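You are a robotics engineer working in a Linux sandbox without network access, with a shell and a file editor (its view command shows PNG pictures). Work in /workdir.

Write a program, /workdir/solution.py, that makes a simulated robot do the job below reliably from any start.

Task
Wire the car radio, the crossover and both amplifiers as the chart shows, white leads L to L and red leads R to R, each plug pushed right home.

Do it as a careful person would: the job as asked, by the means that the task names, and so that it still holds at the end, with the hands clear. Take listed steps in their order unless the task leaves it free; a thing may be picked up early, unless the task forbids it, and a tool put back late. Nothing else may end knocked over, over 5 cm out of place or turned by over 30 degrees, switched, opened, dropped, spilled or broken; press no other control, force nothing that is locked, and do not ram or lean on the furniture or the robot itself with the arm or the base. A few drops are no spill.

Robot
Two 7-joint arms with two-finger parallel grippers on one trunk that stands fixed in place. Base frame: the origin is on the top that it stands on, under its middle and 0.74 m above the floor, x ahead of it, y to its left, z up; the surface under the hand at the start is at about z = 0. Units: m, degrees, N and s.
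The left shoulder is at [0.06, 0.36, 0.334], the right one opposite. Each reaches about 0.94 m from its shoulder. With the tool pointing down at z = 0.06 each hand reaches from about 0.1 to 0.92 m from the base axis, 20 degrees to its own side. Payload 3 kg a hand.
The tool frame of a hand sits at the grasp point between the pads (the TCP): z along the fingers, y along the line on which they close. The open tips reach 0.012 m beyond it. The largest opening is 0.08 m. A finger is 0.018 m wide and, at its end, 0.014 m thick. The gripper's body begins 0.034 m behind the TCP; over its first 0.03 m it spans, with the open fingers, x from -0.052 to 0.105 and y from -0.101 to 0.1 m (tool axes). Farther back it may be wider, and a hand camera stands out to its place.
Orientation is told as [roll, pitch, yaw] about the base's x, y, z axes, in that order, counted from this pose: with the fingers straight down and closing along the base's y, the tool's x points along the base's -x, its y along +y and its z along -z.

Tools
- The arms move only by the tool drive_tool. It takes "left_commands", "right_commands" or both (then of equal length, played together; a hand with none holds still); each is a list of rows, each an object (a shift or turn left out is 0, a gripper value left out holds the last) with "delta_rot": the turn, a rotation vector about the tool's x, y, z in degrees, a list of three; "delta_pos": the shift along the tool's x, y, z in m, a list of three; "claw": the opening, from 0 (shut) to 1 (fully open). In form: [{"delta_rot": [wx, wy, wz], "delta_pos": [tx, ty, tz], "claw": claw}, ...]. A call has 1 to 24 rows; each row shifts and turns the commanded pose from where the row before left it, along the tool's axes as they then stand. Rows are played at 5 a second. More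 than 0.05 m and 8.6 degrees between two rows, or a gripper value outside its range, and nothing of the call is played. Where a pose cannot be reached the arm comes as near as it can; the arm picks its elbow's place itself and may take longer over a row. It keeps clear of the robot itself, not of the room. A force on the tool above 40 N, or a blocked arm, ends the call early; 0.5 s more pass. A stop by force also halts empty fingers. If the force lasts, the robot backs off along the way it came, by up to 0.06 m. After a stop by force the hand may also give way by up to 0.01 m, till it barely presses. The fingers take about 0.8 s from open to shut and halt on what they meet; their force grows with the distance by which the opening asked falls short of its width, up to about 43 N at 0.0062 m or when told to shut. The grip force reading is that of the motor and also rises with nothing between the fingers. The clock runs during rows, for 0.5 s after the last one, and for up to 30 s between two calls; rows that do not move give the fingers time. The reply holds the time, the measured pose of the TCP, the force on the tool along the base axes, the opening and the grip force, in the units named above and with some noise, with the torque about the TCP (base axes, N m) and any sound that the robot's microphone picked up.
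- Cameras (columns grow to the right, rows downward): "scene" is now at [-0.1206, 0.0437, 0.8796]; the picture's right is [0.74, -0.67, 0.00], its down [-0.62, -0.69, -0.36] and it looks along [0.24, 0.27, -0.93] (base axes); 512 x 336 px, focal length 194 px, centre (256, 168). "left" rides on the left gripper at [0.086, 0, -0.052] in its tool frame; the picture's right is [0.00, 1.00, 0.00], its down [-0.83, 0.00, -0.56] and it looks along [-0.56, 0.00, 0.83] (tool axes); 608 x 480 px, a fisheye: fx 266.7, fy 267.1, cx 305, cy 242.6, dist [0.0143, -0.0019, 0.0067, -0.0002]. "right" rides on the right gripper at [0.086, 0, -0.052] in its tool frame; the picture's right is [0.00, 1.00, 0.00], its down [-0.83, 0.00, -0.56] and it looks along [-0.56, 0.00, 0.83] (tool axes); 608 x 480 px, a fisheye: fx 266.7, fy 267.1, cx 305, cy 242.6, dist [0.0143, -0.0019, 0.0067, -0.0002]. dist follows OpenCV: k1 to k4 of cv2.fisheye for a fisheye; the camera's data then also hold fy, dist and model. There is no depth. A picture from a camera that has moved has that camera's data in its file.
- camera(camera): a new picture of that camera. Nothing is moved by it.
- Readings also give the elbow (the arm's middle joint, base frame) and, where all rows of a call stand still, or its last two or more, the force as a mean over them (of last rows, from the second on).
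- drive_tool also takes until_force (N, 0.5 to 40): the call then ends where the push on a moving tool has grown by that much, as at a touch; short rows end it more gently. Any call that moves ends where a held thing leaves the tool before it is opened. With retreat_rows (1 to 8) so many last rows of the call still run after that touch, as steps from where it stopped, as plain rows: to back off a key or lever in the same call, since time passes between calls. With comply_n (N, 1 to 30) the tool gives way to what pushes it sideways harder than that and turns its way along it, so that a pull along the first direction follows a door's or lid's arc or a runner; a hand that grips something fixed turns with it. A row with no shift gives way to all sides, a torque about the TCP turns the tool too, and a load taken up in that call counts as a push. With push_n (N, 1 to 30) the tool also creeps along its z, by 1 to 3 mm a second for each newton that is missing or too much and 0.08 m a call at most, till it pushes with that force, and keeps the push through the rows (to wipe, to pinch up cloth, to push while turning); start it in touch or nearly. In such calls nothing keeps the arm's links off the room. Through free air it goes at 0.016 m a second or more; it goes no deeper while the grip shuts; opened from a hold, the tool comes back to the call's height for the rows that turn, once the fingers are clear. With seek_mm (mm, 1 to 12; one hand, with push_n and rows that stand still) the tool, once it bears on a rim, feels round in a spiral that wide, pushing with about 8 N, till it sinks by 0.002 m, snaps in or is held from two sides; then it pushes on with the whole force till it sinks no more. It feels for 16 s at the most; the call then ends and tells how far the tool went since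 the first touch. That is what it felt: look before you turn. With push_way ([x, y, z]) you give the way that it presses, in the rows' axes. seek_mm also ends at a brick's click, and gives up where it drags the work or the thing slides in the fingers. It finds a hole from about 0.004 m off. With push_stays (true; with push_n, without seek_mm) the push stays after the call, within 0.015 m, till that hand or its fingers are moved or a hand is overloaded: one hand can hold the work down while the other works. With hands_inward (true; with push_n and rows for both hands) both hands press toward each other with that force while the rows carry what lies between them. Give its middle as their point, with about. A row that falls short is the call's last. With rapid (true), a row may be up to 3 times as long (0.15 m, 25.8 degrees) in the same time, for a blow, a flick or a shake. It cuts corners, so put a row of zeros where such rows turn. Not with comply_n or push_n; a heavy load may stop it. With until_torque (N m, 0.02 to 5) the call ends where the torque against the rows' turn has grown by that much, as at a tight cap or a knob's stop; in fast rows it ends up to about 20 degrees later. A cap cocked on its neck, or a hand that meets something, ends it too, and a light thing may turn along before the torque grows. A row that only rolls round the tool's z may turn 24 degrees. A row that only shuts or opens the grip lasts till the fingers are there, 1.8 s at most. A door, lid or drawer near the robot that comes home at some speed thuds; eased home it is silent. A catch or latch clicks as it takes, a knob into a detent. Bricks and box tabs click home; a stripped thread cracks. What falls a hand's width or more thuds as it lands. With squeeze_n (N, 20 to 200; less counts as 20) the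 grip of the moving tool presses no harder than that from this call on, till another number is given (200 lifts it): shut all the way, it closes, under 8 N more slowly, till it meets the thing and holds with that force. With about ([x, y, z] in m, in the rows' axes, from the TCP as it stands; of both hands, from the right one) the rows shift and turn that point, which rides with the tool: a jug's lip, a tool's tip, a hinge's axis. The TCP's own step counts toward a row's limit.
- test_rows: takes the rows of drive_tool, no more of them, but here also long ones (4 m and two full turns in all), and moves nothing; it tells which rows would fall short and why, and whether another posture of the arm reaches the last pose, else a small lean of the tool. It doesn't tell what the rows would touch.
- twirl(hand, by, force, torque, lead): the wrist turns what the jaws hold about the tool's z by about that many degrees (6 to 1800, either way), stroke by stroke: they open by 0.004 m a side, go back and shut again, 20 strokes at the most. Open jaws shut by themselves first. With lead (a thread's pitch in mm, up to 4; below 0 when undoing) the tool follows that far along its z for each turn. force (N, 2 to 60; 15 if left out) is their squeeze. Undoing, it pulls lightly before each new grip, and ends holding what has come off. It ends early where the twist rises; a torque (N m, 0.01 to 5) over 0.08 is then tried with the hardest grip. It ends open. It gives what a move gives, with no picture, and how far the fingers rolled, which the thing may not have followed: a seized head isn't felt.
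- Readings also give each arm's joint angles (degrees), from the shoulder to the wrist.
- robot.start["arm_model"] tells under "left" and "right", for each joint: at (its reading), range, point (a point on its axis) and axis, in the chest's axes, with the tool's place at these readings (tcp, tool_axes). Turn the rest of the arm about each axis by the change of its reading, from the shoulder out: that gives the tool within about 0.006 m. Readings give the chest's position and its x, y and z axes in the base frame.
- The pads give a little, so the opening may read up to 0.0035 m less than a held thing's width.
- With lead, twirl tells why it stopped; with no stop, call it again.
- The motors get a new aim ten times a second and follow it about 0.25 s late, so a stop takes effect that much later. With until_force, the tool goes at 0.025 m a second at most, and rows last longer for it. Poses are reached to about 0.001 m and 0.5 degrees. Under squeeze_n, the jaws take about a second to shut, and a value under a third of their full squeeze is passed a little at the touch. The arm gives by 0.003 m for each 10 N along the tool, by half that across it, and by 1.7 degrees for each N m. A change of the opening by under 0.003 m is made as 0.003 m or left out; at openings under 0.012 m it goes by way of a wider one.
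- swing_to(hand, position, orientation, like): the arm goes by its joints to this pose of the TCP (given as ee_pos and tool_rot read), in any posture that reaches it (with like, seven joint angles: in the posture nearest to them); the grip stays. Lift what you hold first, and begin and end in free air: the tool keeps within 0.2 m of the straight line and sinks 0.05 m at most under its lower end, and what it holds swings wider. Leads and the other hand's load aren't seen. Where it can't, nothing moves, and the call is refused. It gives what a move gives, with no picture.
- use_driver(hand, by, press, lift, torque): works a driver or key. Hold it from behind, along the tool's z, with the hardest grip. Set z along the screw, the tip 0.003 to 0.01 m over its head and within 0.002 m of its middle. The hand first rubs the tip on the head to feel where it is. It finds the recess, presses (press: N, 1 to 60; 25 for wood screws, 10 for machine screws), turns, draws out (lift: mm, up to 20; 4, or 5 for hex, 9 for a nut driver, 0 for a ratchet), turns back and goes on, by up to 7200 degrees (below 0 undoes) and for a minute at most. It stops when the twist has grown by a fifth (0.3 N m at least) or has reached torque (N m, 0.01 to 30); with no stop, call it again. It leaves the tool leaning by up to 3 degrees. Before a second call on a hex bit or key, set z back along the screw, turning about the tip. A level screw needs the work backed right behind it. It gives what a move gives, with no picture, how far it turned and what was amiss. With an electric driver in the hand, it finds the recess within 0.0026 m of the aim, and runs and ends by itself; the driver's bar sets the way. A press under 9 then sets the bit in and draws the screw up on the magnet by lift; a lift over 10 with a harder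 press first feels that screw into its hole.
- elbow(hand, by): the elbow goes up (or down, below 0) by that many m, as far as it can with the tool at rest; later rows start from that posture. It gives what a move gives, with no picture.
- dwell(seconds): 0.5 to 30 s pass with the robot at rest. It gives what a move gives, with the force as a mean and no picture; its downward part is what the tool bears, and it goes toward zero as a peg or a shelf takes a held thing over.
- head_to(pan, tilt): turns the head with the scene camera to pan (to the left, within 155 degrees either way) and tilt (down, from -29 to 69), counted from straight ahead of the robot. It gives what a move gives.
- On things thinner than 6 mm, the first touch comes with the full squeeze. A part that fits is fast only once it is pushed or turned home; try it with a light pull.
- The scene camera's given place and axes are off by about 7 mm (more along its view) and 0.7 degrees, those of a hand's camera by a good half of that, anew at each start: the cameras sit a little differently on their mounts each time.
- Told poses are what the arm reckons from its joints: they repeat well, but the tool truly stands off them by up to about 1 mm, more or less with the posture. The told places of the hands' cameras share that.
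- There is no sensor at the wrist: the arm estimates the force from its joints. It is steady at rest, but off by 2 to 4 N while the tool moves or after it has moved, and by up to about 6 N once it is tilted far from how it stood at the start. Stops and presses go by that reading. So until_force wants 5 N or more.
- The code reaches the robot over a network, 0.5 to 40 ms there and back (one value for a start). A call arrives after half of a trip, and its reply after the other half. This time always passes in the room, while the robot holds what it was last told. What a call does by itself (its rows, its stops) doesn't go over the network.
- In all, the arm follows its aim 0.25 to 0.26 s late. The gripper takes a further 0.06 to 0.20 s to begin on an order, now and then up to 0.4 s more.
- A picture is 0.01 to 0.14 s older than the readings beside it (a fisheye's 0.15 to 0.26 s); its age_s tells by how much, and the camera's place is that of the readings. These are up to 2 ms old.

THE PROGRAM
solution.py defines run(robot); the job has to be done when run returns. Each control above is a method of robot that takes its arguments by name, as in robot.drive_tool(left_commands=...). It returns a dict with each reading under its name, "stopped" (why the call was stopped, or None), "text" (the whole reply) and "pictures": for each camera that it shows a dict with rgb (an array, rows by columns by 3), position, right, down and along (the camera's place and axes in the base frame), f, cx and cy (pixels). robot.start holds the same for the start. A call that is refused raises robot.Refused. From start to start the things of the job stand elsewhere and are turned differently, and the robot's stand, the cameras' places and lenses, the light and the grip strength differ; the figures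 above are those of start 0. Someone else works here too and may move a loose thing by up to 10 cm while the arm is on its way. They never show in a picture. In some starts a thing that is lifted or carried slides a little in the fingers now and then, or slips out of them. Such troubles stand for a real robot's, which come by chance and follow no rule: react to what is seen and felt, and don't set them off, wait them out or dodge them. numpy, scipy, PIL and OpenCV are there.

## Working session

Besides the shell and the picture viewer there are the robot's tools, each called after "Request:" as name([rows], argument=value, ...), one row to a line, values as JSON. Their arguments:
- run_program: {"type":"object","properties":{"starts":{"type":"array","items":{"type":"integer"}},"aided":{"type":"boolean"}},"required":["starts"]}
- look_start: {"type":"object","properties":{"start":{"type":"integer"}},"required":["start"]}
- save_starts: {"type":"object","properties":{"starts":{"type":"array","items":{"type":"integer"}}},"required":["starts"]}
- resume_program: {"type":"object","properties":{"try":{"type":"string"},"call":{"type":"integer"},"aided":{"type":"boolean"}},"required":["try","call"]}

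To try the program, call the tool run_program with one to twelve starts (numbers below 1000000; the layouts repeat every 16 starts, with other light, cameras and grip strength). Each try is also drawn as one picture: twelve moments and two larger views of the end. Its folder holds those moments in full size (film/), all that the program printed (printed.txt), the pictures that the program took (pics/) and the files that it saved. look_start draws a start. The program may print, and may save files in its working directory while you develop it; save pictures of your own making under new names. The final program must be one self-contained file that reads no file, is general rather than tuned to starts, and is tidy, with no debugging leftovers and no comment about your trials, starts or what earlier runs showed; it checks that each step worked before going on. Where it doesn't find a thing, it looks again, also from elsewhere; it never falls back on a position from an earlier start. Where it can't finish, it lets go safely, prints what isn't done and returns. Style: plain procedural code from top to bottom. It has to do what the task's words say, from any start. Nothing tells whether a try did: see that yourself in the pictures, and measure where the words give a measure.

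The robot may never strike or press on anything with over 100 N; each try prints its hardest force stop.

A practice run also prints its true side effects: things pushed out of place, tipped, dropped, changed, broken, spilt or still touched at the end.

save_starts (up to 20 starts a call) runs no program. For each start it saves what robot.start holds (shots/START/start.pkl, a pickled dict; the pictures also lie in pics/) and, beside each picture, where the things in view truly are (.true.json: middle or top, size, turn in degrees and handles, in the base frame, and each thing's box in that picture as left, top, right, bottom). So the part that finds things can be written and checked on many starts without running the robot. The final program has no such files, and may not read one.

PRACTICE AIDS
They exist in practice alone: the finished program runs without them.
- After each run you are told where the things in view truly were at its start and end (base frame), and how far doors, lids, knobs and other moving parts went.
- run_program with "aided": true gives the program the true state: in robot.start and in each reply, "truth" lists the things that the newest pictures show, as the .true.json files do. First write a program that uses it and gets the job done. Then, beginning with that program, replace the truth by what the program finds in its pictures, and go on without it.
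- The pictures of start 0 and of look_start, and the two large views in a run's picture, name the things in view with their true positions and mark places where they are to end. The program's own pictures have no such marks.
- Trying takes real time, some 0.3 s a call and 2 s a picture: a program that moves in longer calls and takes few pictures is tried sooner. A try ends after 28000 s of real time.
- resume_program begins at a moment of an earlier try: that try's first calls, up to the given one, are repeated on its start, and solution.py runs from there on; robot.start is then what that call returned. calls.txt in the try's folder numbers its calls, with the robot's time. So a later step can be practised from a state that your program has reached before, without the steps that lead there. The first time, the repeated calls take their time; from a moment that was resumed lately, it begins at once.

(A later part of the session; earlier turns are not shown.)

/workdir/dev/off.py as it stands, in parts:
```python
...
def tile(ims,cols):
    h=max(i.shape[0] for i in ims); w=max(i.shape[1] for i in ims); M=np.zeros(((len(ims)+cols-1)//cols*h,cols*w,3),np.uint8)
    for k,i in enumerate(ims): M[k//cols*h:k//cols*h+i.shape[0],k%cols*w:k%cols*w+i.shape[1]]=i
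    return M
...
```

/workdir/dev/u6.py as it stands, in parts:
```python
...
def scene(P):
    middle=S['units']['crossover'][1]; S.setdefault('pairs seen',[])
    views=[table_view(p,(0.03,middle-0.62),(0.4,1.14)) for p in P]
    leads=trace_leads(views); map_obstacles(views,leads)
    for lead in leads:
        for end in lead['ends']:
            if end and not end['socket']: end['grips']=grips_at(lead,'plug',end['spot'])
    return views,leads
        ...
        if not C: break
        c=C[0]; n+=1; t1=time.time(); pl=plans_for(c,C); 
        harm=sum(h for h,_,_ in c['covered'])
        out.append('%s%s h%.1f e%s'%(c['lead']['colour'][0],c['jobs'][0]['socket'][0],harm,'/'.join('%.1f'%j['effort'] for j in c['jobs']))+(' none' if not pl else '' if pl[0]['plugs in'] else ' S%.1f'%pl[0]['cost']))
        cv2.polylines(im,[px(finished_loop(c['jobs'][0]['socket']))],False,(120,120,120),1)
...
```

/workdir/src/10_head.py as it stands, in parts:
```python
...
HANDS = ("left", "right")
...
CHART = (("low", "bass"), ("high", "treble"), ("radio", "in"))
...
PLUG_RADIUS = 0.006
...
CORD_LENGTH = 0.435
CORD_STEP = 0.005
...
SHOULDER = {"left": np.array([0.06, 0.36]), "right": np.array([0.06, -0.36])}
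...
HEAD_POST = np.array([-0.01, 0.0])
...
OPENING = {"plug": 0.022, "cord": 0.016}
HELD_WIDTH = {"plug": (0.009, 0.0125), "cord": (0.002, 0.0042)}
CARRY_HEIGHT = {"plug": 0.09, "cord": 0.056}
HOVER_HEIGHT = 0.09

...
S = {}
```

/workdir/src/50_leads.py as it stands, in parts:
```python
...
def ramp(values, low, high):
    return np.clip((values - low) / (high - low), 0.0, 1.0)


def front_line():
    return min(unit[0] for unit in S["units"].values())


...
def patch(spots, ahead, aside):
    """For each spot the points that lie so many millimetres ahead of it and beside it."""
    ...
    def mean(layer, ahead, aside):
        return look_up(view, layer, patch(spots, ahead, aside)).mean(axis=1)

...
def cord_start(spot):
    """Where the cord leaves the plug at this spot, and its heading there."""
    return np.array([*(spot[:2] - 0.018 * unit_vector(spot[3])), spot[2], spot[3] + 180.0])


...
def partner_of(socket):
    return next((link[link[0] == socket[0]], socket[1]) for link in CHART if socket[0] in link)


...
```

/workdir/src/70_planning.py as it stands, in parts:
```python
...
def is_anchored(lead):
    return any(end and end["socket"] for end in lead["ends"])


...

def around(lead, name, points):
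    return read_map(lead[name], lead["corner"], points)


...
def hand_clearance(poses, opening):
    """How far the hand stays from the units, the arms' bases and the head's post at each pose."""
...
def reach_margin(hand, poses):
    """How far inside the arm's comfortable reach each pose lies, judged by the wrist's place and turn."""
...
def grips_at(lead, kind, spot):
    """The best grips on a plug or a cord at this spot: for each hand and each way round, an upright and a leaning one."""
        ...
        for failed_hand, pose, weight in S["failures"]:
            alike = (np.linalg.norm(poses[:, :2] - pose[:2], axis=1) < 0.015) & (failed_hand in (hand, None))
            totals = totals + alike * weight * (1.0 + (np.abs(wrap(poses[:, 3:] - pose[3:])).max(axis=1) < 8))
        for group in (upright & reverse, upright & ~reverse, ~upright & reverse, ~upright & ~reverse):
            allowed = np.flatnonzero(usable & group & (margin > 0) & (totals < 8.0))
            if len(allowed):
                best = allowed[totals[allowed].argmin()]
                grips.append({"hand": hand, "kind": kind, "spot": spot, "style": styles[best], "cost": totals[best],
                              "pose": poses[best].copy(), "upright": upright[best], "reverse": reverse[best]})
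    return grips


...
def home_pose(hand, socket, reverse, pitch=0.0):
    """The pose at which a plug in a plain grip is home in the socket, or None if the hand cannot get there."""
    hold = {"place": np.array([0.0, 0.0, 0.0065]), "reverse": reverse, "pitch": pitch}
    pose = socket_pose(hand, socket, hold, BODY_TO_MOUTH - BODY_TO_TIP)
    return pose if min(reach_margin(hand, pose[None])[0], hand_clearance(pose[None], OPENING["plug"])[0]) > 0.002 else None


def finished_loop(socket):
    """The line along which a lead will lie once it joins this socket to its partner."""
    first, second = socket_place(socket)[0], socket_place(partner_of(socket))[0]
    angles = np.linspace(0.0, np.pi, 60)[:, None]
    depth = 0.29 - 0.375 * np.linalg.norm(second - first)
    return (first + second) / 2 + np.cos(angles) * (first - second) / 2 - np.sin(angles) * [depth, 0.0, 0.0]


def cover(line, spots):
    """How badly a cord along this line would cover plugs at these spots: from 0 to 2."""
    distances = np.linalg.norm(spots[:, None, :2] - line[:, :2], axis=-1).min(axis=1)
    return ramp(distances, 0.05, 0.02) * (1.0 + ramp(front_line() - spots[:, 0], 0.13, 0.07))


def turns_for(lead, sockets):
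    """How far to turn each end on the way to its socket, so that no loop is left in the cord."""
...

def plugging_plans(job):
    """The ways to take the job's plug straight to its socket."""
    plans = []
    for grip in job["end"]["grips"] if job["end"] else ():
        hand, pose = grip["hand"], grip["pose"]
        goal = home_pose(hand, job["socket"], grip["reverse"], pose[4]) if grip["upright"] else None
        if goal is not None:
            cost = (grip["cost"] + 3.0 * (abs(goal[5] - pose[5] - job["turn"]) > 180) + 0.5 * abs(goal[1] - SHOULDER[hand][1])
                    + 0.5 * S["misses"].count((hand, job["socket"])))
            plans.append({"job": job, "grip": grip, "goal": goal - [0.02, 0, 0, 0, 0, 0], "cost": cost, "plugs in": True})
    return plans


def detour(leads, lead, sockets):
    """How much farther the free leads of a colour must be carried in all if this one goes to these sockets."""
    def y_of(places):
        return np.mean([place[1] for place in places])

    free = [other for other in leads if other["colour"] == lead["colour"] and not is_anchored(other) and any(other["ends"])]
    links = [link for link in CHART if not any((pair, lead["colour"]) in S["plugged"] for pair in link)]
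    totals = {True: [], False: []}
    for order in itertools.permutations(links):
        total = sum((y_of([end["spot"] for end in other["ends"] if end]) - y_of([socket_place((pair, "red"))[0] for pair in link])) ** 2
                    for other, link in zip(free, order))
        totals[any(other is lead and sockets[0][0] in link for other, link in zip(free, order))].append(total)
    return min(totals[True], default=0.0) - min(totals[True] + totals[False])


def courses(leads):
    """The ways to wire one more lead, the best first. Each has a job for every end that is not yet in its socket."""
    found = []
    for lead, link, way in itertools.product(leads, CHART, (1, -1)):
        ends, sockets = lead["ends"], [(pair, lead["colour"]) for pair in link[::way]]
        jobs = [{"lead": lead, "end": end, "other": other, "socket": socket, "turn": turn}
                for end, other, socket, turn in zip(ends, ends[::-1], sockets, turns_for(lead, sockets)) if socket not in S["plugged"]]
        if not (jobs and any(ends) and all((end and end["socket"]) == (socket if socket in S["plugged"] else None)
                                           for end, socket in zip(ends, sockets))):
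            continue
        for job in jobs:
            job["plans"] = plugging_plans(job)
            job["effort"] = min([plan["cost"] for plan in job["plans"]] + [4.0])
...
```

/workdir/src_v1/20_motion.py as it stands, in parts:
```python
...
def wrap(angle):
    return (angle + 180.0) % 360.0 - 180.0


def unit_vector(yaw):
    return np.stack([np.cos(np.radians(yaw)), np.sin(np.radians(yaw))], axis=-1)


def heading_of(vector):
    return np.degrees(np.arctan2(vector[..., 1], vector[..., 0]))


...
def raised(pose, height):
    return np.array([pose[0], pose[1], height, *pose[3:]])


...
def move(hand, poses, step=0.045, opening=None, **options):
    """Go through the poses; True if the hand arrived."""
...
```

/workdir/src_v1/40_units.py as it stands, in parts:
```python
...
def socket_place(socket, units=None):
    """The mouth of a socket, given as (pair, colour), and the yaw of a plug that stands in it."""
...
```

View /workdir/tmp/a.png

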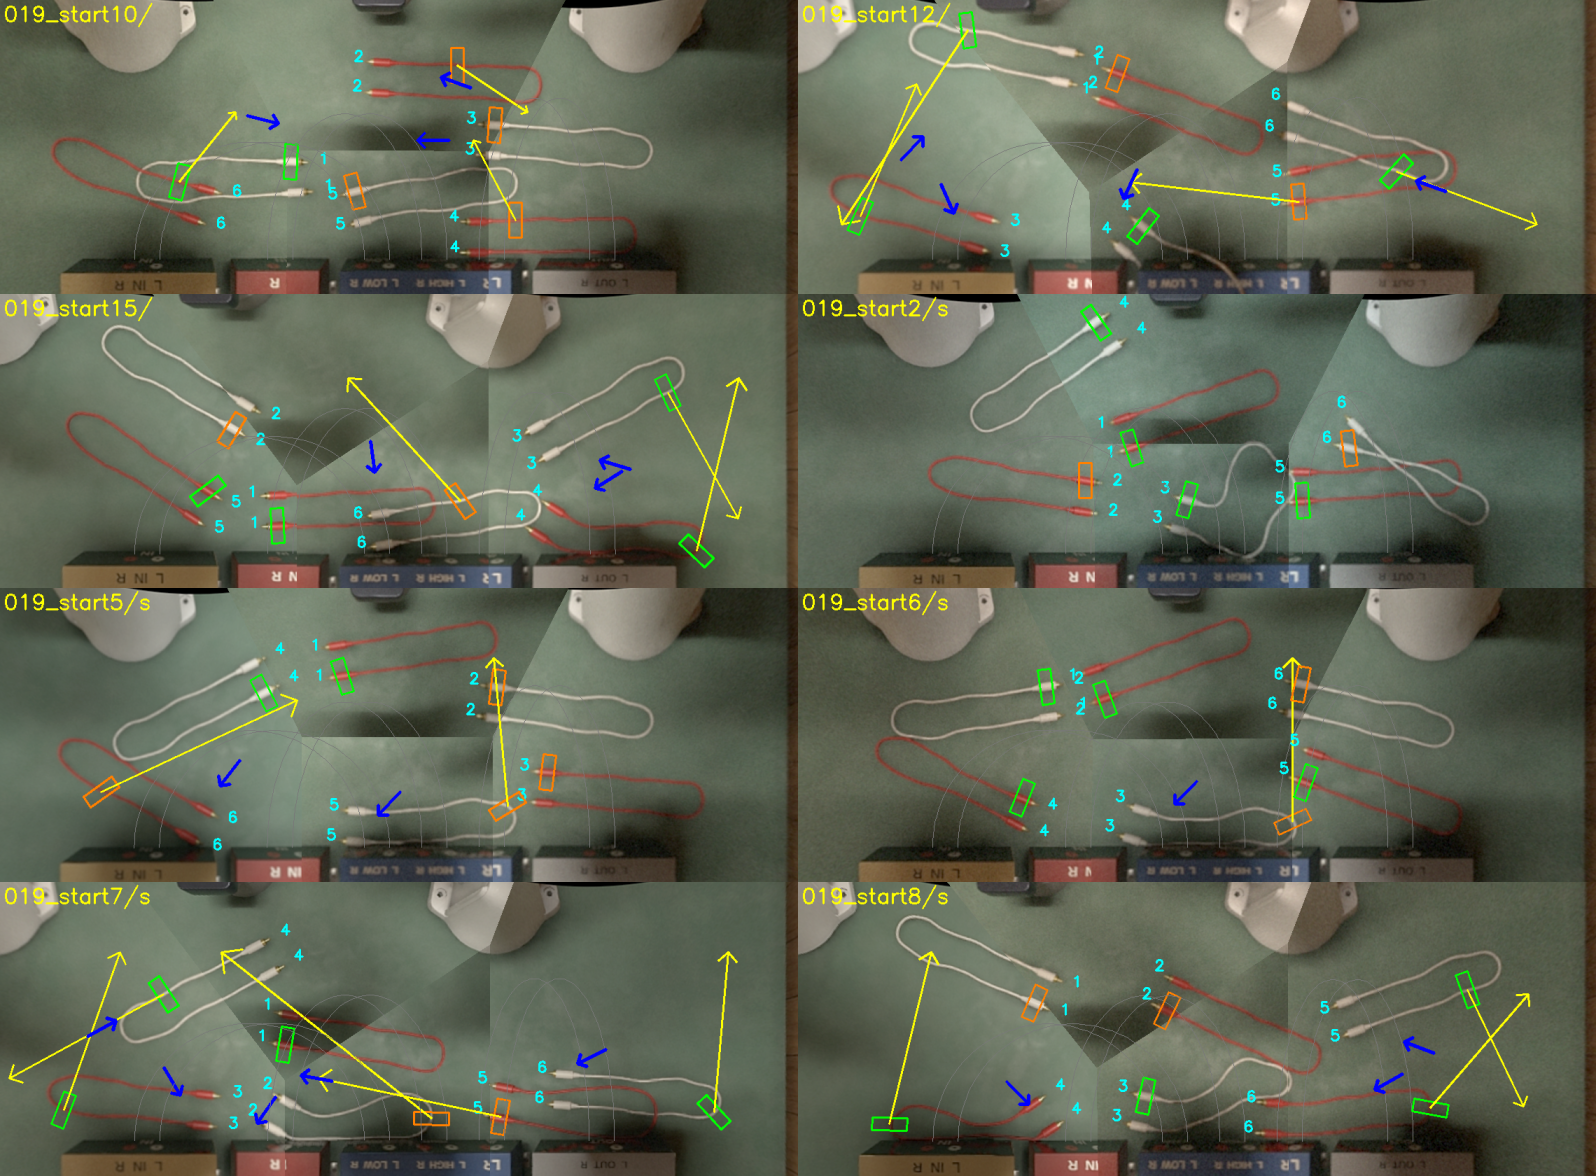

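```bash
cd /workdir && python3 - <<'EOF'
import re
s=open('src/70_planning.py').read()
head=s[:s.index('def plugging_plans(job):')]
tail='''def plugging_plans(job):
    """The ways to take the job's plug straight to its socket."""
    plans = []
    for grip in job["end"]["grips"] if job["end"] else ():
        hand, pose = grip["hand"], grip["pose"]
        home = home_pose(hand, job["socket"], grip["reverse"], pose[4]) if grip["upright"] else None
        if home is not None:
            goal = home - [0.02, 0, 0, 0, 0, 0]
            cost = (grip["cost"] + 3.0 * (abs(goal[5] - pose[5] - job["turn"]) > 180) + 0.5 * abs(goal[1] - SHOULDER[hand][1])
                    + 0.5 * S["misses"].count((hand, job["socket"])))
            plans.append({"job": job, "grip": grip, "above": raised(goal, HOVER_HEIGHT), "goal": goal, "cost": cost, "plugs in": True})
    return plans


def detour(leads, lead, sockets):
    """How much farther the free leads of a colour must be carried in all if this one goes to these sockets."""
    def y_of(places):
        return np.mean([place[1] for place in places])

    free = [other for other in leads if other["colour"] == lead["colour"] and not is_anchored(other) and any(other["ends"])]
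    links = [link for link in CHART if not any((pair, lead["colour"]) in S["plugged"] for pair in link)]
    totals = {True: [], False: []}
    for order in itertools.permutations(links):
        total = sum((y_of([end["spot"] for end in other["ends"] if end]) - y_of([socket_place((pair, "red"))[0] for pair in link])) ** 2
                    for other, link in zip(free, order))
        totals[any(other is lead and sockets[0][0] in link for other, link in zip(free, order))].append(total)
    return min(totals[True], default=0.0) - min(totals[True] + totals[False])


def harm_to(lead, course):
    """How badly the lead's loose plugs would be covered by the other lead of this course."""
    return sum(cover(course["loop"], end["spot"][None])[0] for end in lead["ends"] if end and not end["socket"])


def courses(leads):
    """The ways to wire one more lead, the best first. Each has a job for every end that is not yet in its socket.

    A lead that is begun is finished first. Of the others, those come first that would be covered rather than cover.
    """
    found = []
    for lead, link, way in itertools.product(leads, CHART, (1, -1)):
        ends, sockets = lead["ends"], [(pair, lead["colour"]) for pair in link[::way]]
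        jobs = [{"lead": lead, "end": end, "other": other, "socket": socket, "turn": turn}
                for end, other, socket, turn in zip(ends, ends[::-1], sockets, turns_for(lead, sockets)) if socket not in S["plugged"]]
        if not (jobs and any(ends) and all((end and end["socket"]) == (socket if socket in S["plugged"] else None)
                                           for end, socket in zip(ends, sockets))):
            continue
        for job in jobs:
            job["plans"] = plugging_plans(job)
            job["effort"] = min([plan["cost"] for plan in job["plans"]] + [4.0])
        cost = sum(0.2 * job["effort"] + 0.008 * abs(job["turn"]) for job in jobs) + 0.01 * lead["cost"]
        if not is_anchored(lead):
            cost += 30.0 + 60.0 * detour(leads, lead, sockets)
        found.append({"lead": lead, "jobs": jobs, "cost": cost, "loop": finished_loop(sockets[0])})
    found.sort(key=lambda course: course["cost"])
    best = [next((course for course in found if course["lead"] is lead), None) for lead in leads]
    for course in found:
        course["rivals"] = [other for other in best if other and other["lead"] is not course["lead"]]
        course["cost"] += sum(harm_to(other["lead"], course) - harm_to(course["lead"], other) for other in course["rivals"])
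    return sorted(found, key=lambda course: course["cost"])


def spot_badness(job, spots, turns, keep_off):
    """How far each spot is from one where the job's plug is easily taken and turned to its socket; 0 at best."""
    reach = np.full(len(spots), -1.0)
    for hand, reverse in itertools.product(HANDS, (False, True)):
        goal = home_pose(hand, job["socket"], reverse)
        if goal is not None:
            poses = np.column_stack([spots[:, :2], np.tile([0.0125, 0.0, 0.0], (len(spots), 1)), goal[5] - turns])
            reach = np.maximum(reach, reach_margin(hand, poses))
    corners = patch(spots, (-30, 30), (-100, -50, 0, 50, 100))[..., :2]
    robot = np.min([np.linalg.norm(corners - centre, axis=-1).min(axis=1) for centre in (HEAD_POST, *SHOULDER.values())], axis=0)
    room = around(job["lead"], "room", patch(spots, (-24, -12, 0, 12, 22), (-14, 0, 14))).min(axis=1)
    far = np.linalg.norm(spots[:, :2] - socket_place(partner_of(job["socket"]))[0][:2], axis=1)
    badness = (np.maximum(0.03 - reach, 0.0) / 0.04 + np.maximum(0.125 - robot, 0.0) / 0.03 + 1.5 * ramp(room, 0.025, 0.0)
               + np.maximum(corners[..., 0].max(axis=1) + 0.012 - front_line(), 0.0) / 0.06
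               + 1.5 * ramp(spots[:, 0], front_line() - 0.07, front_line()) + 0.5 * ramp(far, 0.32, 0.42) + 0.002 * np.abs(turns))
    return badness + sum(cover(line, spots) for line in keep_off)


def trailing(spots, slack, starts, goals):
    """Where plugs end that trail on this length of cord while the hand goes from the starts to the goals."""
    spots = np.array(np.broadcast_to(spots, (len(goals), 4)))
    for share in np.linspace(0.0, 1.0, 8):
        offset = spots[:, :2] - (starts + share * (goals - starts))[:, :2]
        pull = np.maximum(np.linalg.norm(offset, axis=1) - slack, 0.0)
        spots[:, :2] -= pull[:, None] * unit_vector(heading_of(offset))
        spots[:, 3] += wrap(heading_of(offset) - spots[:, 3]) * (1.0 - np.exp(-pull / 0.03))
    return spots


def leash(job, grip):
    """The point at which the job's lead is held by a socket and how far the grip may go from it, or None."""
    if job["other"] and job["other"]["socket"]:
        return cord_start(job["other"]["spot"])[:3], CORD_LENGTH - grip["behind"] - 0.035
    return None


def best_shift(job, fellow, grip, spot, keep_off):
    """Where to take this grip so that the plug at this spot comes to lie well: a list of one plan, or of none.

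    A plug that is taken by its cord is lifted till it hangs free, set on the table and laid over by a sloping move.
    """
    hand, pose, behind = grip["hand"], grip["pose"], grip["behind"]
    heading = spot[3] + (behind > 0) * wrap(heading_of(spot[:2] - grip["spot"][:2]) - spot[3])
    x, y, turn = np.array(list(itertools.product(np.arange(0.14, 0.345, 0.02), spot[1] + np.arange(-0.30, 0.31, 0.02), range(-150, 151, 30)))).T
    spots = np.column_stack([x, y, np.full(len(x), PLUG_RADIUS), heading + turn])
    height = max(behind + 0.045, HOVER_HEIGHT)
    aboves, goals = (np.column_stack([spots[:, :2] - back * unit_vector(spots[:, 3]), np.tile([z, 0.0, pose[4]], (len(x), 1)), pose[5] + turn])
                     for back, z in ((min(behind, 0.03), height), (0.95 * behind, 0.021)))
    usable = (np.minimum(reach_margin(hand, goals), reach_margin(hand, aboves)) > 0.005) & (goals[:, 0] > 0.10)
    usable &= np.linalg.norm(spots[:, :2] - spot[:2], axis=1) + np.abs(spots[:, 3] - spot[3]) / 2000 > 0.025
    tether = leash(job, grip)
    if tether:
        usable &= np.linalg.norm(goals[:, :3] - tether[0], axis=1) < tether[1]
    usable[usable] = hand_clearance(goals[usable], OPENING["plug"]) > 0.004 if usable.any() else False
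    spots, aboves, goals, turn = spots[usable], aboves[usable], goals[usable], turn[usable]
    if len(goals) == 0:
        return []
    costs = (spot_badness(job, spots, job["turn"] + spot[3] - spots[:, 3], keep_off) + 2.0 * np.linalg.norm(spots[:, :2] - spot[:2], axis=1)
             + 0.002 * np.abs(turn) + 0.3 * ramp(around(job["lead"], "room", goals[:, None, :2])[:, 0], 0.025, 0.0))
    if tether:
        costs += 15.0 * np.maximum(np.linalg.norm(aboves[:, :3] - tether[0], axis=1) - tether[1], 0.0)
    elif job["other"]:
        before, rest = job["other"]["spot"], CORD_LENGTH + 0.036 - behind
        after = trailing(trailing(before, np.sqrt(max(rest ** 2 - height ** 2, 0.0)), pose, aboves), 0.95 * rest, aboves, goals)
        costs += ramp(np.linalg.norm(after[:, :2] - spots[:, :2], axis=1), 0.055, 0.03)
        if fellow:
            both = np.vstack([before, after])
            badness = spot_badness(fellow, both, wrap(-both[:, 3]), keep_off)
            costs += 0.7 * (badness[1:] - min(badness[0], 1.0))
    best = costs.argmin()
    return [{"job": job, "grip": grip, "above": aboves[best], "goal": goals[best], "cost": 1.0 + grip["cost"] + costs[best],
             "plugs in": False, "expect": spots[best]}]


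def shifting_plans(course, job, keep_off=()):
    """The ways to bring the job's end of a lead into the open: by its plug, by its cord or by the lead's other plug."""
    if job["end"]:
        spot, cord, grips = job["end"]["spot"], job["end"]["cord"] + [0.0, 0.0, 0.0, 180.0], list(job["end"]["grips"])
    else:
        spot, cord, grips = job["other"]["cord"][-1], job["other"]["cord"][::-1], []
    farther = [(grip, 0.023 + k * CORD_STEP) for k in range(3, min(len(cord), 76), 2) for grip in grips_at(job["lead"], "cord", cord[k])]
    farther += [(grip, CORD_LENGTH + 0.036) for grip in (job["other"] or {}).get("grips", ())]
    grips += [dict(grip, cost=grip["cost"] + 0.3 + 3.0 * behind, behind=behind) for grip, behind in farther]
    fellow = next((other for other in course["jobs"] if other is not job), None)
    chosen = []
    for grip in sorted(grips, key=lambda grip: grip["cost"]):
        if not any((other["hand"], other["reverse"]) == (grip["hand"], grip["reverse"])
                   and abs(other["behind"] - grip["behind"]) < 0.035 for other in chosen):
            chosen.append(grip)
    return [plan for grip in chosen[:14] for plan in best_shift(job, fellow, grip, spot, keep_off)]


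def clearing_plans(course):
    """The ways to take other plugs from close to the fronts, where this course's lead would cover them."""
    return [dict(plan, clears=True) for other in course["rivals"] for job in other["jobs"]
            if job["end"] and cover(course["loop"], job["end"]["spot"][None])[0] > 1.15
            for plan in shifting_plans(other, job, [course["loop"]]) if plan["cost"] < 5.0]


def plans_for(course):
    """What could be done next on this course, the best first."""
    jobs, plans = course["jobs"], []
    for job in jobs:
        rest = [other for other in jobs if other is not job]
        line = np.linspace(socket_place(job["socket"])[0], socket_place(job["socket"])[0] - [0.11, 0.0, 0.0], 12)
        after = sum(2.0 * max(other["effort"] - 1.5, 0.0) for other in rest)
        after += sum(cover(line, other["end"]["spot"][None])[0] + ramp(np.linalg.norm(other["end"]["spot"][:2] - line[0, :2]), 0.34, 0.44)
                     for other in rest if other["end"])
        plans += [dict(plan, cost=plan["cost"] + after) for plan in job["plans"]]
    if min([plan["cost"] for plan in plans], default=9.0) > 1.8:
        for job in jobs:
            if job["effort"] > 1.5 or all(other["effort"] <= 1.5 for other in jobs):
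                plans += shifting_plans(course, job)
    plans.sort(key=lambda plan: plan["cost"])
    if plans and plans[0]["plugs in"] and not is_anchored(course["lead"]) and S["clearings"] < 8:
        return sorted(clearing_plans(course), key=lambda plan: plan["cost"])[:3] + plans
    return plans
'''
head=head.replace('''"pose": poses[best].copy(), "upright": upright[best], "reverse": reverse[best]})''','''"pose": poses[best].copy(), "upright": upright[best], "reverse": reverse[best], "behind": 0.0})''')
head=head.replace('''def around(lead, name, points):''','''def around(lead, name, points):''')
open('src/70_planning.py','w').write(head+tail)
s=open('src/10_head.py').read()
s=s.replace('CARRY_HEIGHT = {"plug": 0.09, "cord": 0.056}\n','')
open('src/10_head.py','w').write(s)
s=open('dev/u6.py').read()
s=s.replace("plans_for(c,C)","plans_for(c)").replace("harm=sum(h for h,_,_ in c['covered'])","harm=sum(harm_to(o['lead'],c) for o in c['rivals'])").replace("S.setdefault('pairs seen',[])","S.setdefault('pairs seen',[]); S.setdefault('clearings',0)").replace("' S%.1f'%pl[0]['cost']","' %s%.1f'%('C' if pl[0].get('clears') else 'S',pl[0]['cost'])")
open('dev/u6.py','w').write(s)
EOF
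time python3 dev/u6.py runs/019_*/state01.pkl
```

```text
019_start10/ 7s wtreble h3.5 e0.4/0.5 C1.5 | rlow h1.0 e3.0/1.8 S3.2 | wlow h0.0 e0.3/0.2 | win h1.4 e0.4/1.7 | rhigh h0.0 e0.8/4.0 S2.2 | rin h0.0 e2.1/4.0 S3.8
019_start12/ 6s rlow h2.0 e0.9/4.0 S1.8 | rin h2.0 e0.5/4.0 S2.3 | rtreble h0.0 e0.3/0.5 | wlow h0.0 e4.0/4.0 S2.1 | win h0.0 e4.0/4.0 S4.0 | whigh h0.0 e0.4/4.0 S3.9
019_start15/ 4s rtreble h0.0 e0.4/0.5 | whigh h0.0 e4.0/4.0 S3.0 | rlow h1.1 e0.5/0.8 | wbass h0.0 e0.1/0.2 | win h0.0 e4.0/4.0 S3.5 | rradio h0.0 e0.6/4.0 S2.7
019_start2/s 3s rbass h2.3 e0.4/0.4 C1.8 | rhigh h0.8 e0.2/0.3 | wtreble h0.0 e0.4/0.5 | rin h1.5 e0.4/0.3 | win h0.0 e0.9/1.3 | wlow h0.0 e0.9/0.3
019_start5/s 3s wtreble h0.2 e0.6/4.0 S2.9 | win h0.0 e0.4/0.5 | rlow h0.0 e1.0/4.0 S3.1 | rhigh h0.0 e0.4/0.8 | rradio h0.0 e0.5/0.4 | wlow h0.0 e0.8/0.5
019_start6/s 2s wtreble h0.1 e0.6/4.0 S2.7 | wlow h0.0 e0.5/0.5 | rradio h1.9 e0.5/0.4 | rhigh h0.0 e0.2/0.3 | rbass h0.0 e1.0/1.0 | win h0.0 e0.4/0.5
019_start7/s 5s rbass h0.0 e0.3/0.1 | wtreble h0.0 e0.5/4.0 S3.0 | rradio h2.1 e4.0/0.9 S3.5 | rhigh h0.0 e0.8/4.0 S1.8 | wlow h0.0 e4.0/0.5 S1.9 | win h0.0 e4.0/4.0 S3.1
019_start8/s 3s wlow h0.5 e0.4/0.1 | win h0.9 e4.0/4.0 S2.4 | rin h0.0 e1.8/4.0 S3.4 | whigh h1.9 e1.1/0.3 | rlow h0.0 e0.6/4.0 S3.3 | rhigh h0.0 e0.5/0.8
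real	1m17.916s
user	1m18.254s
sys	0m2.346s
```

View /workdir/tmp/a.png

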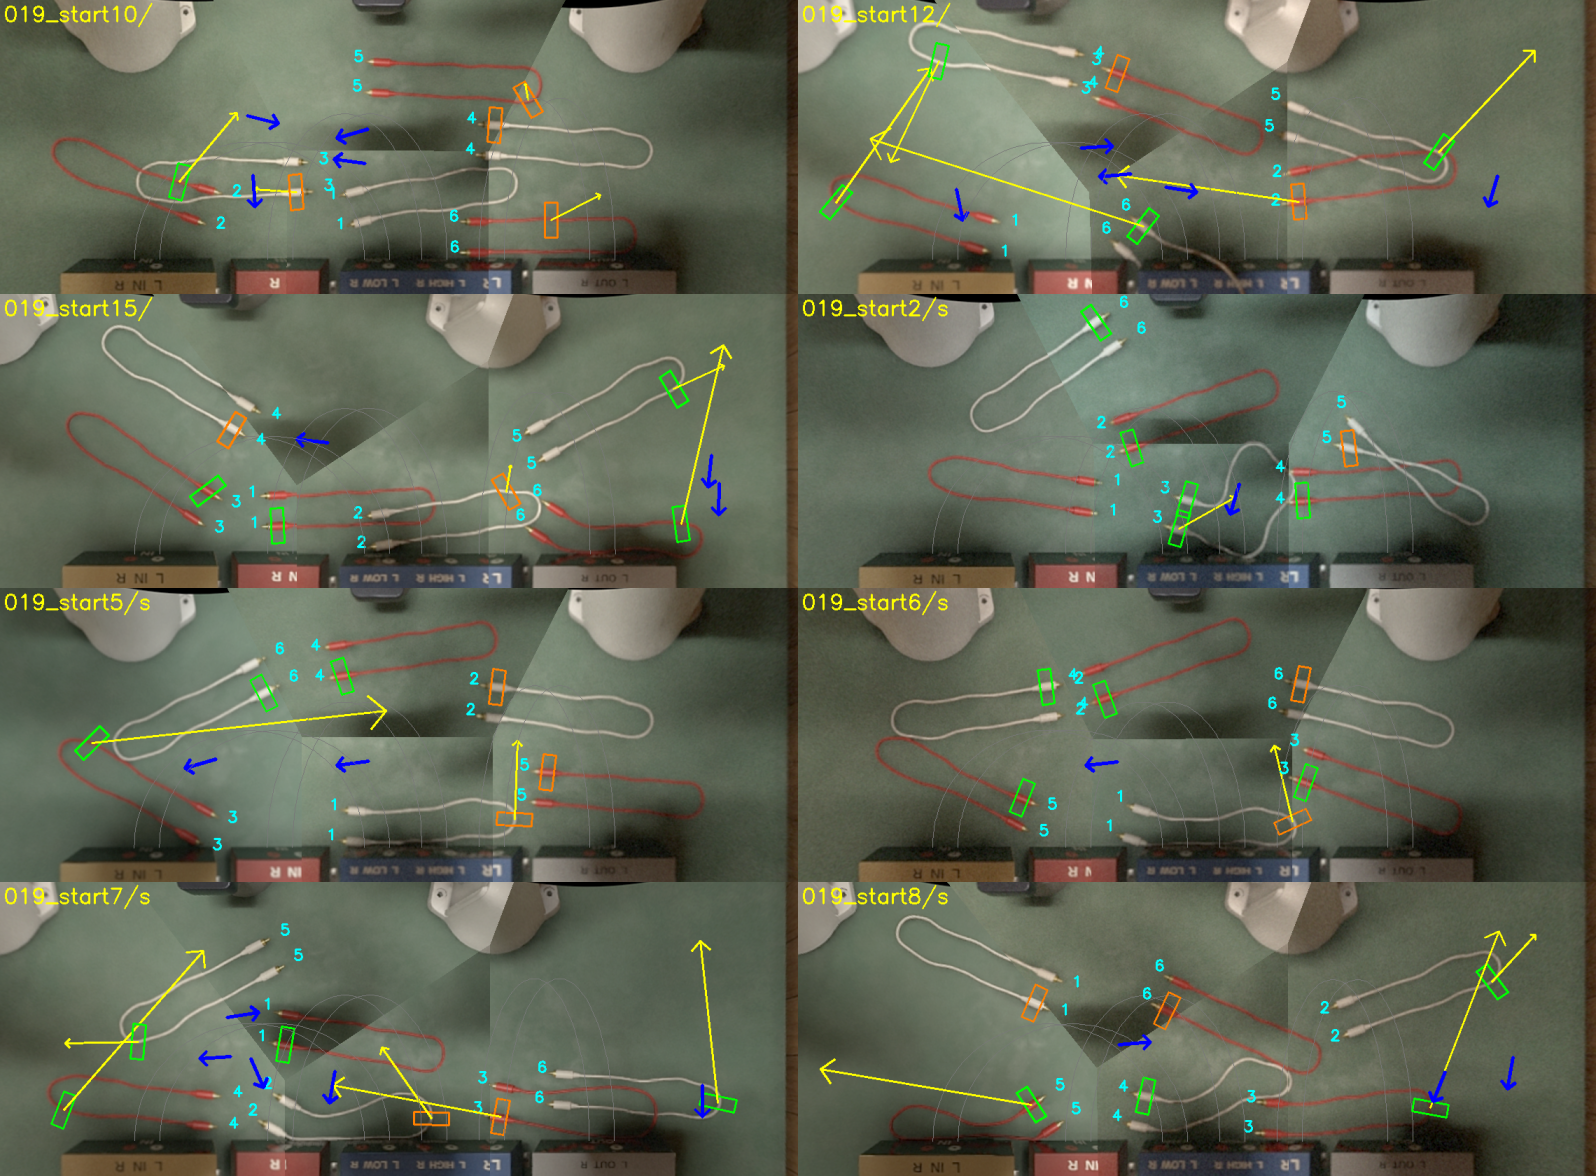

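```bash
cd /workdir && cat dev/e8.py && grep -n "heard" -r runs/014_start3/printed.txt runs/014_start3/log.txt | head -5; head -c 1500 runs/014_start3/log.txt; ls runs/014_start3 | head -30; grep -n "S\[\"reply\"\] =" src/*.py
```

```text
def run(robot):
    S.update(robot=robot, reply=robot.start, mount={hand: np.zeros(6) for hand in HANDS}, units={}, plugged=[])
    print(find_units(), measure_sockets())
    pickle.dump({'units':S['units'],'mount':S['mount'],'plugged':[],'pictures':survey()},open('state01.pkl','wb'))
1 t=45 in=0 right plug [ 0.323 -0.186 90.   ] [ 0.   0.   0.  -2.5] cost 1.2 -> ('bass', 'red') | w4/128 w3/128 w7/128 r3/132 r3/132 r3/132
    took plug moved by [ 0.8 -1.3  1.2] miss [-0.0004 -0.0002 -0.0001 -0.1     0.1     0.    ] 0.0106
    push None [-1.2 -0.6  1.2] [6.0, 1.1, -1.5] stopped in row 3 (right hand): it sank and bears again, or is held from two sides; the commanded pose is now t
2 t=94 in=0 left plug [ 0.318 -0.21  28.8  ] [0. 0. 0. 0.] cost 1.0 -> ('low', 'red') | w3/169 w5/167 w6/167 r3/153 r2/153 r1/155
    took plug moved by [1.7 0.6 0. ] miss [0.0001 0.0003 0.     0.2    0.     0.1   ] 0.011
    push snap [ 2.  -0.4  2.6] [0.4, 0.0, -1.6] stopped in row 3 (left hand): it sank and bears again, or is held from two sides; the commanded pose is now th
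3 t=139 in=1 left plug [  0.374  -0.177 -15.   ] [ 0.  0. -9.  0.] cost 1.3 -> ('bass', 'red') | w3/169 w4/169 w6/169 r2/153 r3/154 r3/153
    took plug moved by [ 2.   1.2 -2.4] miss [-0.0001  0.0004  0.0009  0.2     0.3     0.2   ] 0.0106
    push snap [ 2.2 -0.3  3.1] [-1.0, -0.3, 0.4] stopped in row 3 (left hand): it sank and bears again, or is held from two sides; the commanded pose is now th
4 t=181 in=2 left plug [  0.307  -0.025 -85.2  ] [0.  0.  0.  2.5] cost 1.3 -> ('high', 'white') | w3/170 w4/169 w6/169 r8/188 r3/173 r2/173
    took plug moved by [0.  1.4 0. ] miss [-0.0003  0.0001  0.0001  0.3    -0.1     0.    ] 0.0106
    push snap [ 0.2 -0.3  2.3] [-1.7, -1.1, -1.0] stopped in row 3 (left handcalls.txt
film
film.png
log.txt
notes.pkl
pics
printed.txt
round01.png
round02.png
round03.png
round04.png
round05.png
round06.png
round07.png
round08.png
round09.png
round10.png
round11.png
round12.png
round13.png
round14.png
round15.png
round16.png
round17.png
round18.png
round19.png
round20.png
round21.png
solution.py
state01.pkl
src/20_motion.py:84:        S["reply"] = S["robot"].drive_tool(**{f"{hand}_commands": rows[first:first + 24]}, **options)
src/30_camera.py:23:    S["reply"] = S["robot"].dwell(seconds=0.5)
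src/60_looking.py:13:        S["reply"] = S["robot"].swing_to(hand=hand, position=pose[:3].tolist(),
```

```bash
cd /workdir && cat dev/e7.py | head -70; for d in runs/01[5-8]*; do echo $d; head -c 1800 $d/log.txt $d/printed.txt 2>/dev/null; done | head -90
```

```text
import re
def run(robot):
    S.update(robot=robot,reply=robot.start,mount={c:np.zeros(6) for c in HANDS},units={'crossover':np.array([0.4,0.024,0])},plugged=[])
    out=[]
    for h,park in (('left',-0.70),('right',0.44)):
        s=SIDE[h]
        go_aloft(h,lookout(h,0.3*s)); print(go_aloft(OTHER[h],lookout(OTHER[h],park)), go_aloft(h,lookout(h,0.0)), reading(h,'joint angles'), reading(OTHER[h],'joint angles'))
        for x in (0.09,0.12,0.15,0.18,0.21,0.25):
            for y in (0.0,-0.08,-0.16,-0.20,-0.24,-0.28,-0.32):
                for yaw in (-180,-135,-90,-45):
                    p=make_pose(h,[x,y*s,0.0125],yaw*s)
                    first=make_pose(h,[0.27,y*s*0.7,0.09],yaw*s)
                    rows=rows_through(h,[first,raised(p,0.09),p],0.25,90.)
                    t=robot.test_rows(**{h+'_commands':rows})['text']
                    out.append((h,x,y*s,yaw*s,len(rows),[l for l in t.split('\n') if 'short' in l]))
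    pickle.dump(out,open('probe.pkl','wb'))
runs/015_start3
==> runs/015_start3/printed.txt <==
0 0 at [-1.8 -0.1 -0.2] -0.6:-0 0.1:-1 0.3:6 2.3:5 2.8:8 4.2:8 5.0:10 5.6:12 9.2:6* 9.6:8 9.7:11 [ 9.7 -0.6  0.2] | 9.7:9 9.6:6 9.6:1 9.6:-1 9.5:-6 8.6:-7 6.2:-8 1.9:1pop 0.4:1 -0.8:-1 -2.3:-0
0.001 0 at [-1.5  1.  -0.3] -0.7:-0 0.4:3 0.5:5 2.7:5 3.2:7 3.4:10 5.0:10 5.8:12 9.5:7* 9.7:8 9.8:13 [ 9.8 -0.4 -0.2] | 9.8:11 9.8:6 9.7:3 9.7:-2 9.7:-4 8.8:-8 7.4:-8 6.0:-8 0.9:-0pop 0.2:-1 -1.9:-1
0 -0.001 at [-2.3 -0.3 -0.9] -0.5:-1 0.9:1 1.9:2 2.8:3 3.3:7 4.7:8 5.2:10 5.8:12 9.7:6* 9.7:8 9.8:13 [ 9.8 -0.5 -0.2] | 9.8:10 9.8:6 9.7:3 9.7:-4 9.6:-6 8.4:-8 6.8:-8 1.9:0pop 1.4:-1 -0.1:-2 -1.2:-3
-0.0015 0 at [-2.1 -0.8  0.7] -0.6:-0 0.6:2 1.6:4 2.8:5 3.3:8 4.6:9 5.1:11 5.7:14 9.8:7* 9.8:10 [ 9.8 -0.9 -0.1] | 9.8:7 9.8:1 9.7:-2 9.4:-6 7.8:-7 6.8:-7 1.9:2pop 0.4:1 -0.5:-1 -1.5:-2
0 0.0015 at [-1.9 -0.4  1.2] -0.8:0 0.6:1 1.6:2 2.8:2 3.4:5 4.6:7 5.1:9 5.8:11 8.9:7* 9.9:8 9.9:13 [ 9.9 -0.5  0.5] | 9.9:8 9.9:5 9.9:-0 9.9:-3 9.5:-8 8.2:-8 7.4:-8 2.1:1pop 0.7:-0 -0.1:-2 -2.0:-2
0.0025 0 at [-2.4  2.1 -0.4] -0.9:-0 0.7:1 0.8:3 0.8:6 0.8:9 0.8:14 0.8:17 [ 0.8  2.3 -0.2] | 0.8:14 0.8:12 0.8:6 0.8:4 1.0:-1 -0.9:-2 -1.8:-1
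0 -0.0025 at [-1.7  0.1 -2.1] -0.5:-0 1.2:1 1.1:6 0.9:8 0.9:11 0.9:16 1.0:21 [ 1.   0.6 -3.3] | 0.9:15 0.9:12 0.9:7 0.9:5 0.8:0 0.1:-0 -1.9:0
runs/016_start11
==> runs/016_start11/printed.txt <==
clock: 343.6
left_ee_pos: [0.3497, 0.2441, 0.2596]
left_tool_rot: [0.0, 20.2, 0.1]
left_force: [0.4, -1.4, -0.3]
left_mean force: [0.46, -1.47, -0.37]
left_wrist_torque: [-0.09, -0.12, 0.1]
left_width: 0.0219
left_gripper_force: 0.1
left_joint angles: [8.8, -24.9, 9.3, 152.7, 10.1, 71.7, 11.8]
left_elbow: [-0.0011, 0.356, 0.655]
right_ee_pos: [0.304, -0.1868, 0.0903]
right_tool_rot: [-2.0, -0.2, 109.1]
right_force: [-0.8, -1.9, 1.8]
right_mean force: [-0.77, -1.92, 1.78]
right_wrist_torque: [0.4, -0.31, 0.09]
right_width: 0.0218
right_gripper_force: 0.0
right_joint angles: [70.3, -6.4, -43.2, 173.8, -27.1, 10.0, -55.2]
right_elbow: [0.1209, -0.356, 0.6551]
chest position: [-0.0, 0.0001, 0.334]
chest axes: [[1.0, 0.0, 0.0], [0.0, 1.0, 0.0], [0.0, 0.0, 1.0]]
head pan, tilt: [-8.5, 67.6]
hardest press of base, trunk or arm so far: 56 N
stops so far: 4, the hardest at 40 N
right hand would fall short: row 1, 2, 3 (row 1: joint 4 at its end (1 is at the shoulder); short by 0.005 m and 0.0 degrees; another posture of the arm reaches the last pose)
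clock: 344.5
left_ee_pos: [0.3497, 0.2441, 0.2597]
left_tool_rot: [0.0, 20.1, 0.1]
left_force: [0.7, -1.7, -0.4]
left_wrist_torque: [-0.05, -0.11, 0.11]
left_width: 0.0219
left_gripper_force: 0.1
left_joint angles: [8.8, -24.9, 9.3, 152.7, 10.1, 71.7, 11.8]
left_elbow: [-0.0011, 0.356, 0.655]
right_ee_pos: [0.304, -0.1873, 0.0756]
right_tool_rot: [-2.0, -0.2, 109.1]
right_force: [0.9, -2.2, 1.7]
right_wrist_torque: [0.34, 0.07, 0.14]
right_width: 0.0218
right_gripper_force: 0.0
right_joint angles: [77.6, -1.1, -45.9, 174.0, -12.2, 4.9, -65.2]
right_elbow: [0.129, -0.3231, 0.6511]
right hand out of reach, approached as far as the arm can: row 1 (row 1: joint 4 at its end (1 is at the shoulder); short by 0.005 m and 0.0 degrees)
rightruns/017_start11
==> runs/017_start11/printed.txt <==
True True [49.3, -1.8, -3.3, 130.3, 15.5, 66.4, 37.9] [-60.4, -4.0, 16.0, 132.6, -14.0, 66.6, -37.3]
True True [29.0, -1.9, 17.0, 130.3, 15.9, 66.5, 37.8] [-20.3, -26.7, 7.4, 154.3, -1.5, 71.7, -13.7]
runs/018_start11
==> runs/018_start11/printed.txt <==
start 343.6 [  0.304  -0.187   0.09   -2.     -0.2   109.1  ] [70.3, -6.4, -43.2, 173.8, -27.1, 10.0, -55.2] [0.1209, -0.356, 0.6551] None False
elbow 344.5 [  0.304  -0.187   0.09   -2.     -0.2   109.1  ] [70.3, -6.4, -43.2, 173.8, -27.1, 10.0, -55.2] [0.1209, -0.356, 0.6551] None False
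True
swing 345.3 [  0.304  -0.187   0.09   -2.     -0.2   109.1  ] [70.3, -6.4, -43.2, 173.8, -27.1, 10.0, -55.2] [0.1209, -0.356, 0.6551] None True
down 346.8 [  0.304  -0.187   0.074  -1.9    -0.3   109.   ] [106.2, -1.1, -75.0, 173.8, -13.9, 4.7, -64.0] [0.1321, -0.323, 0.65] None False
```

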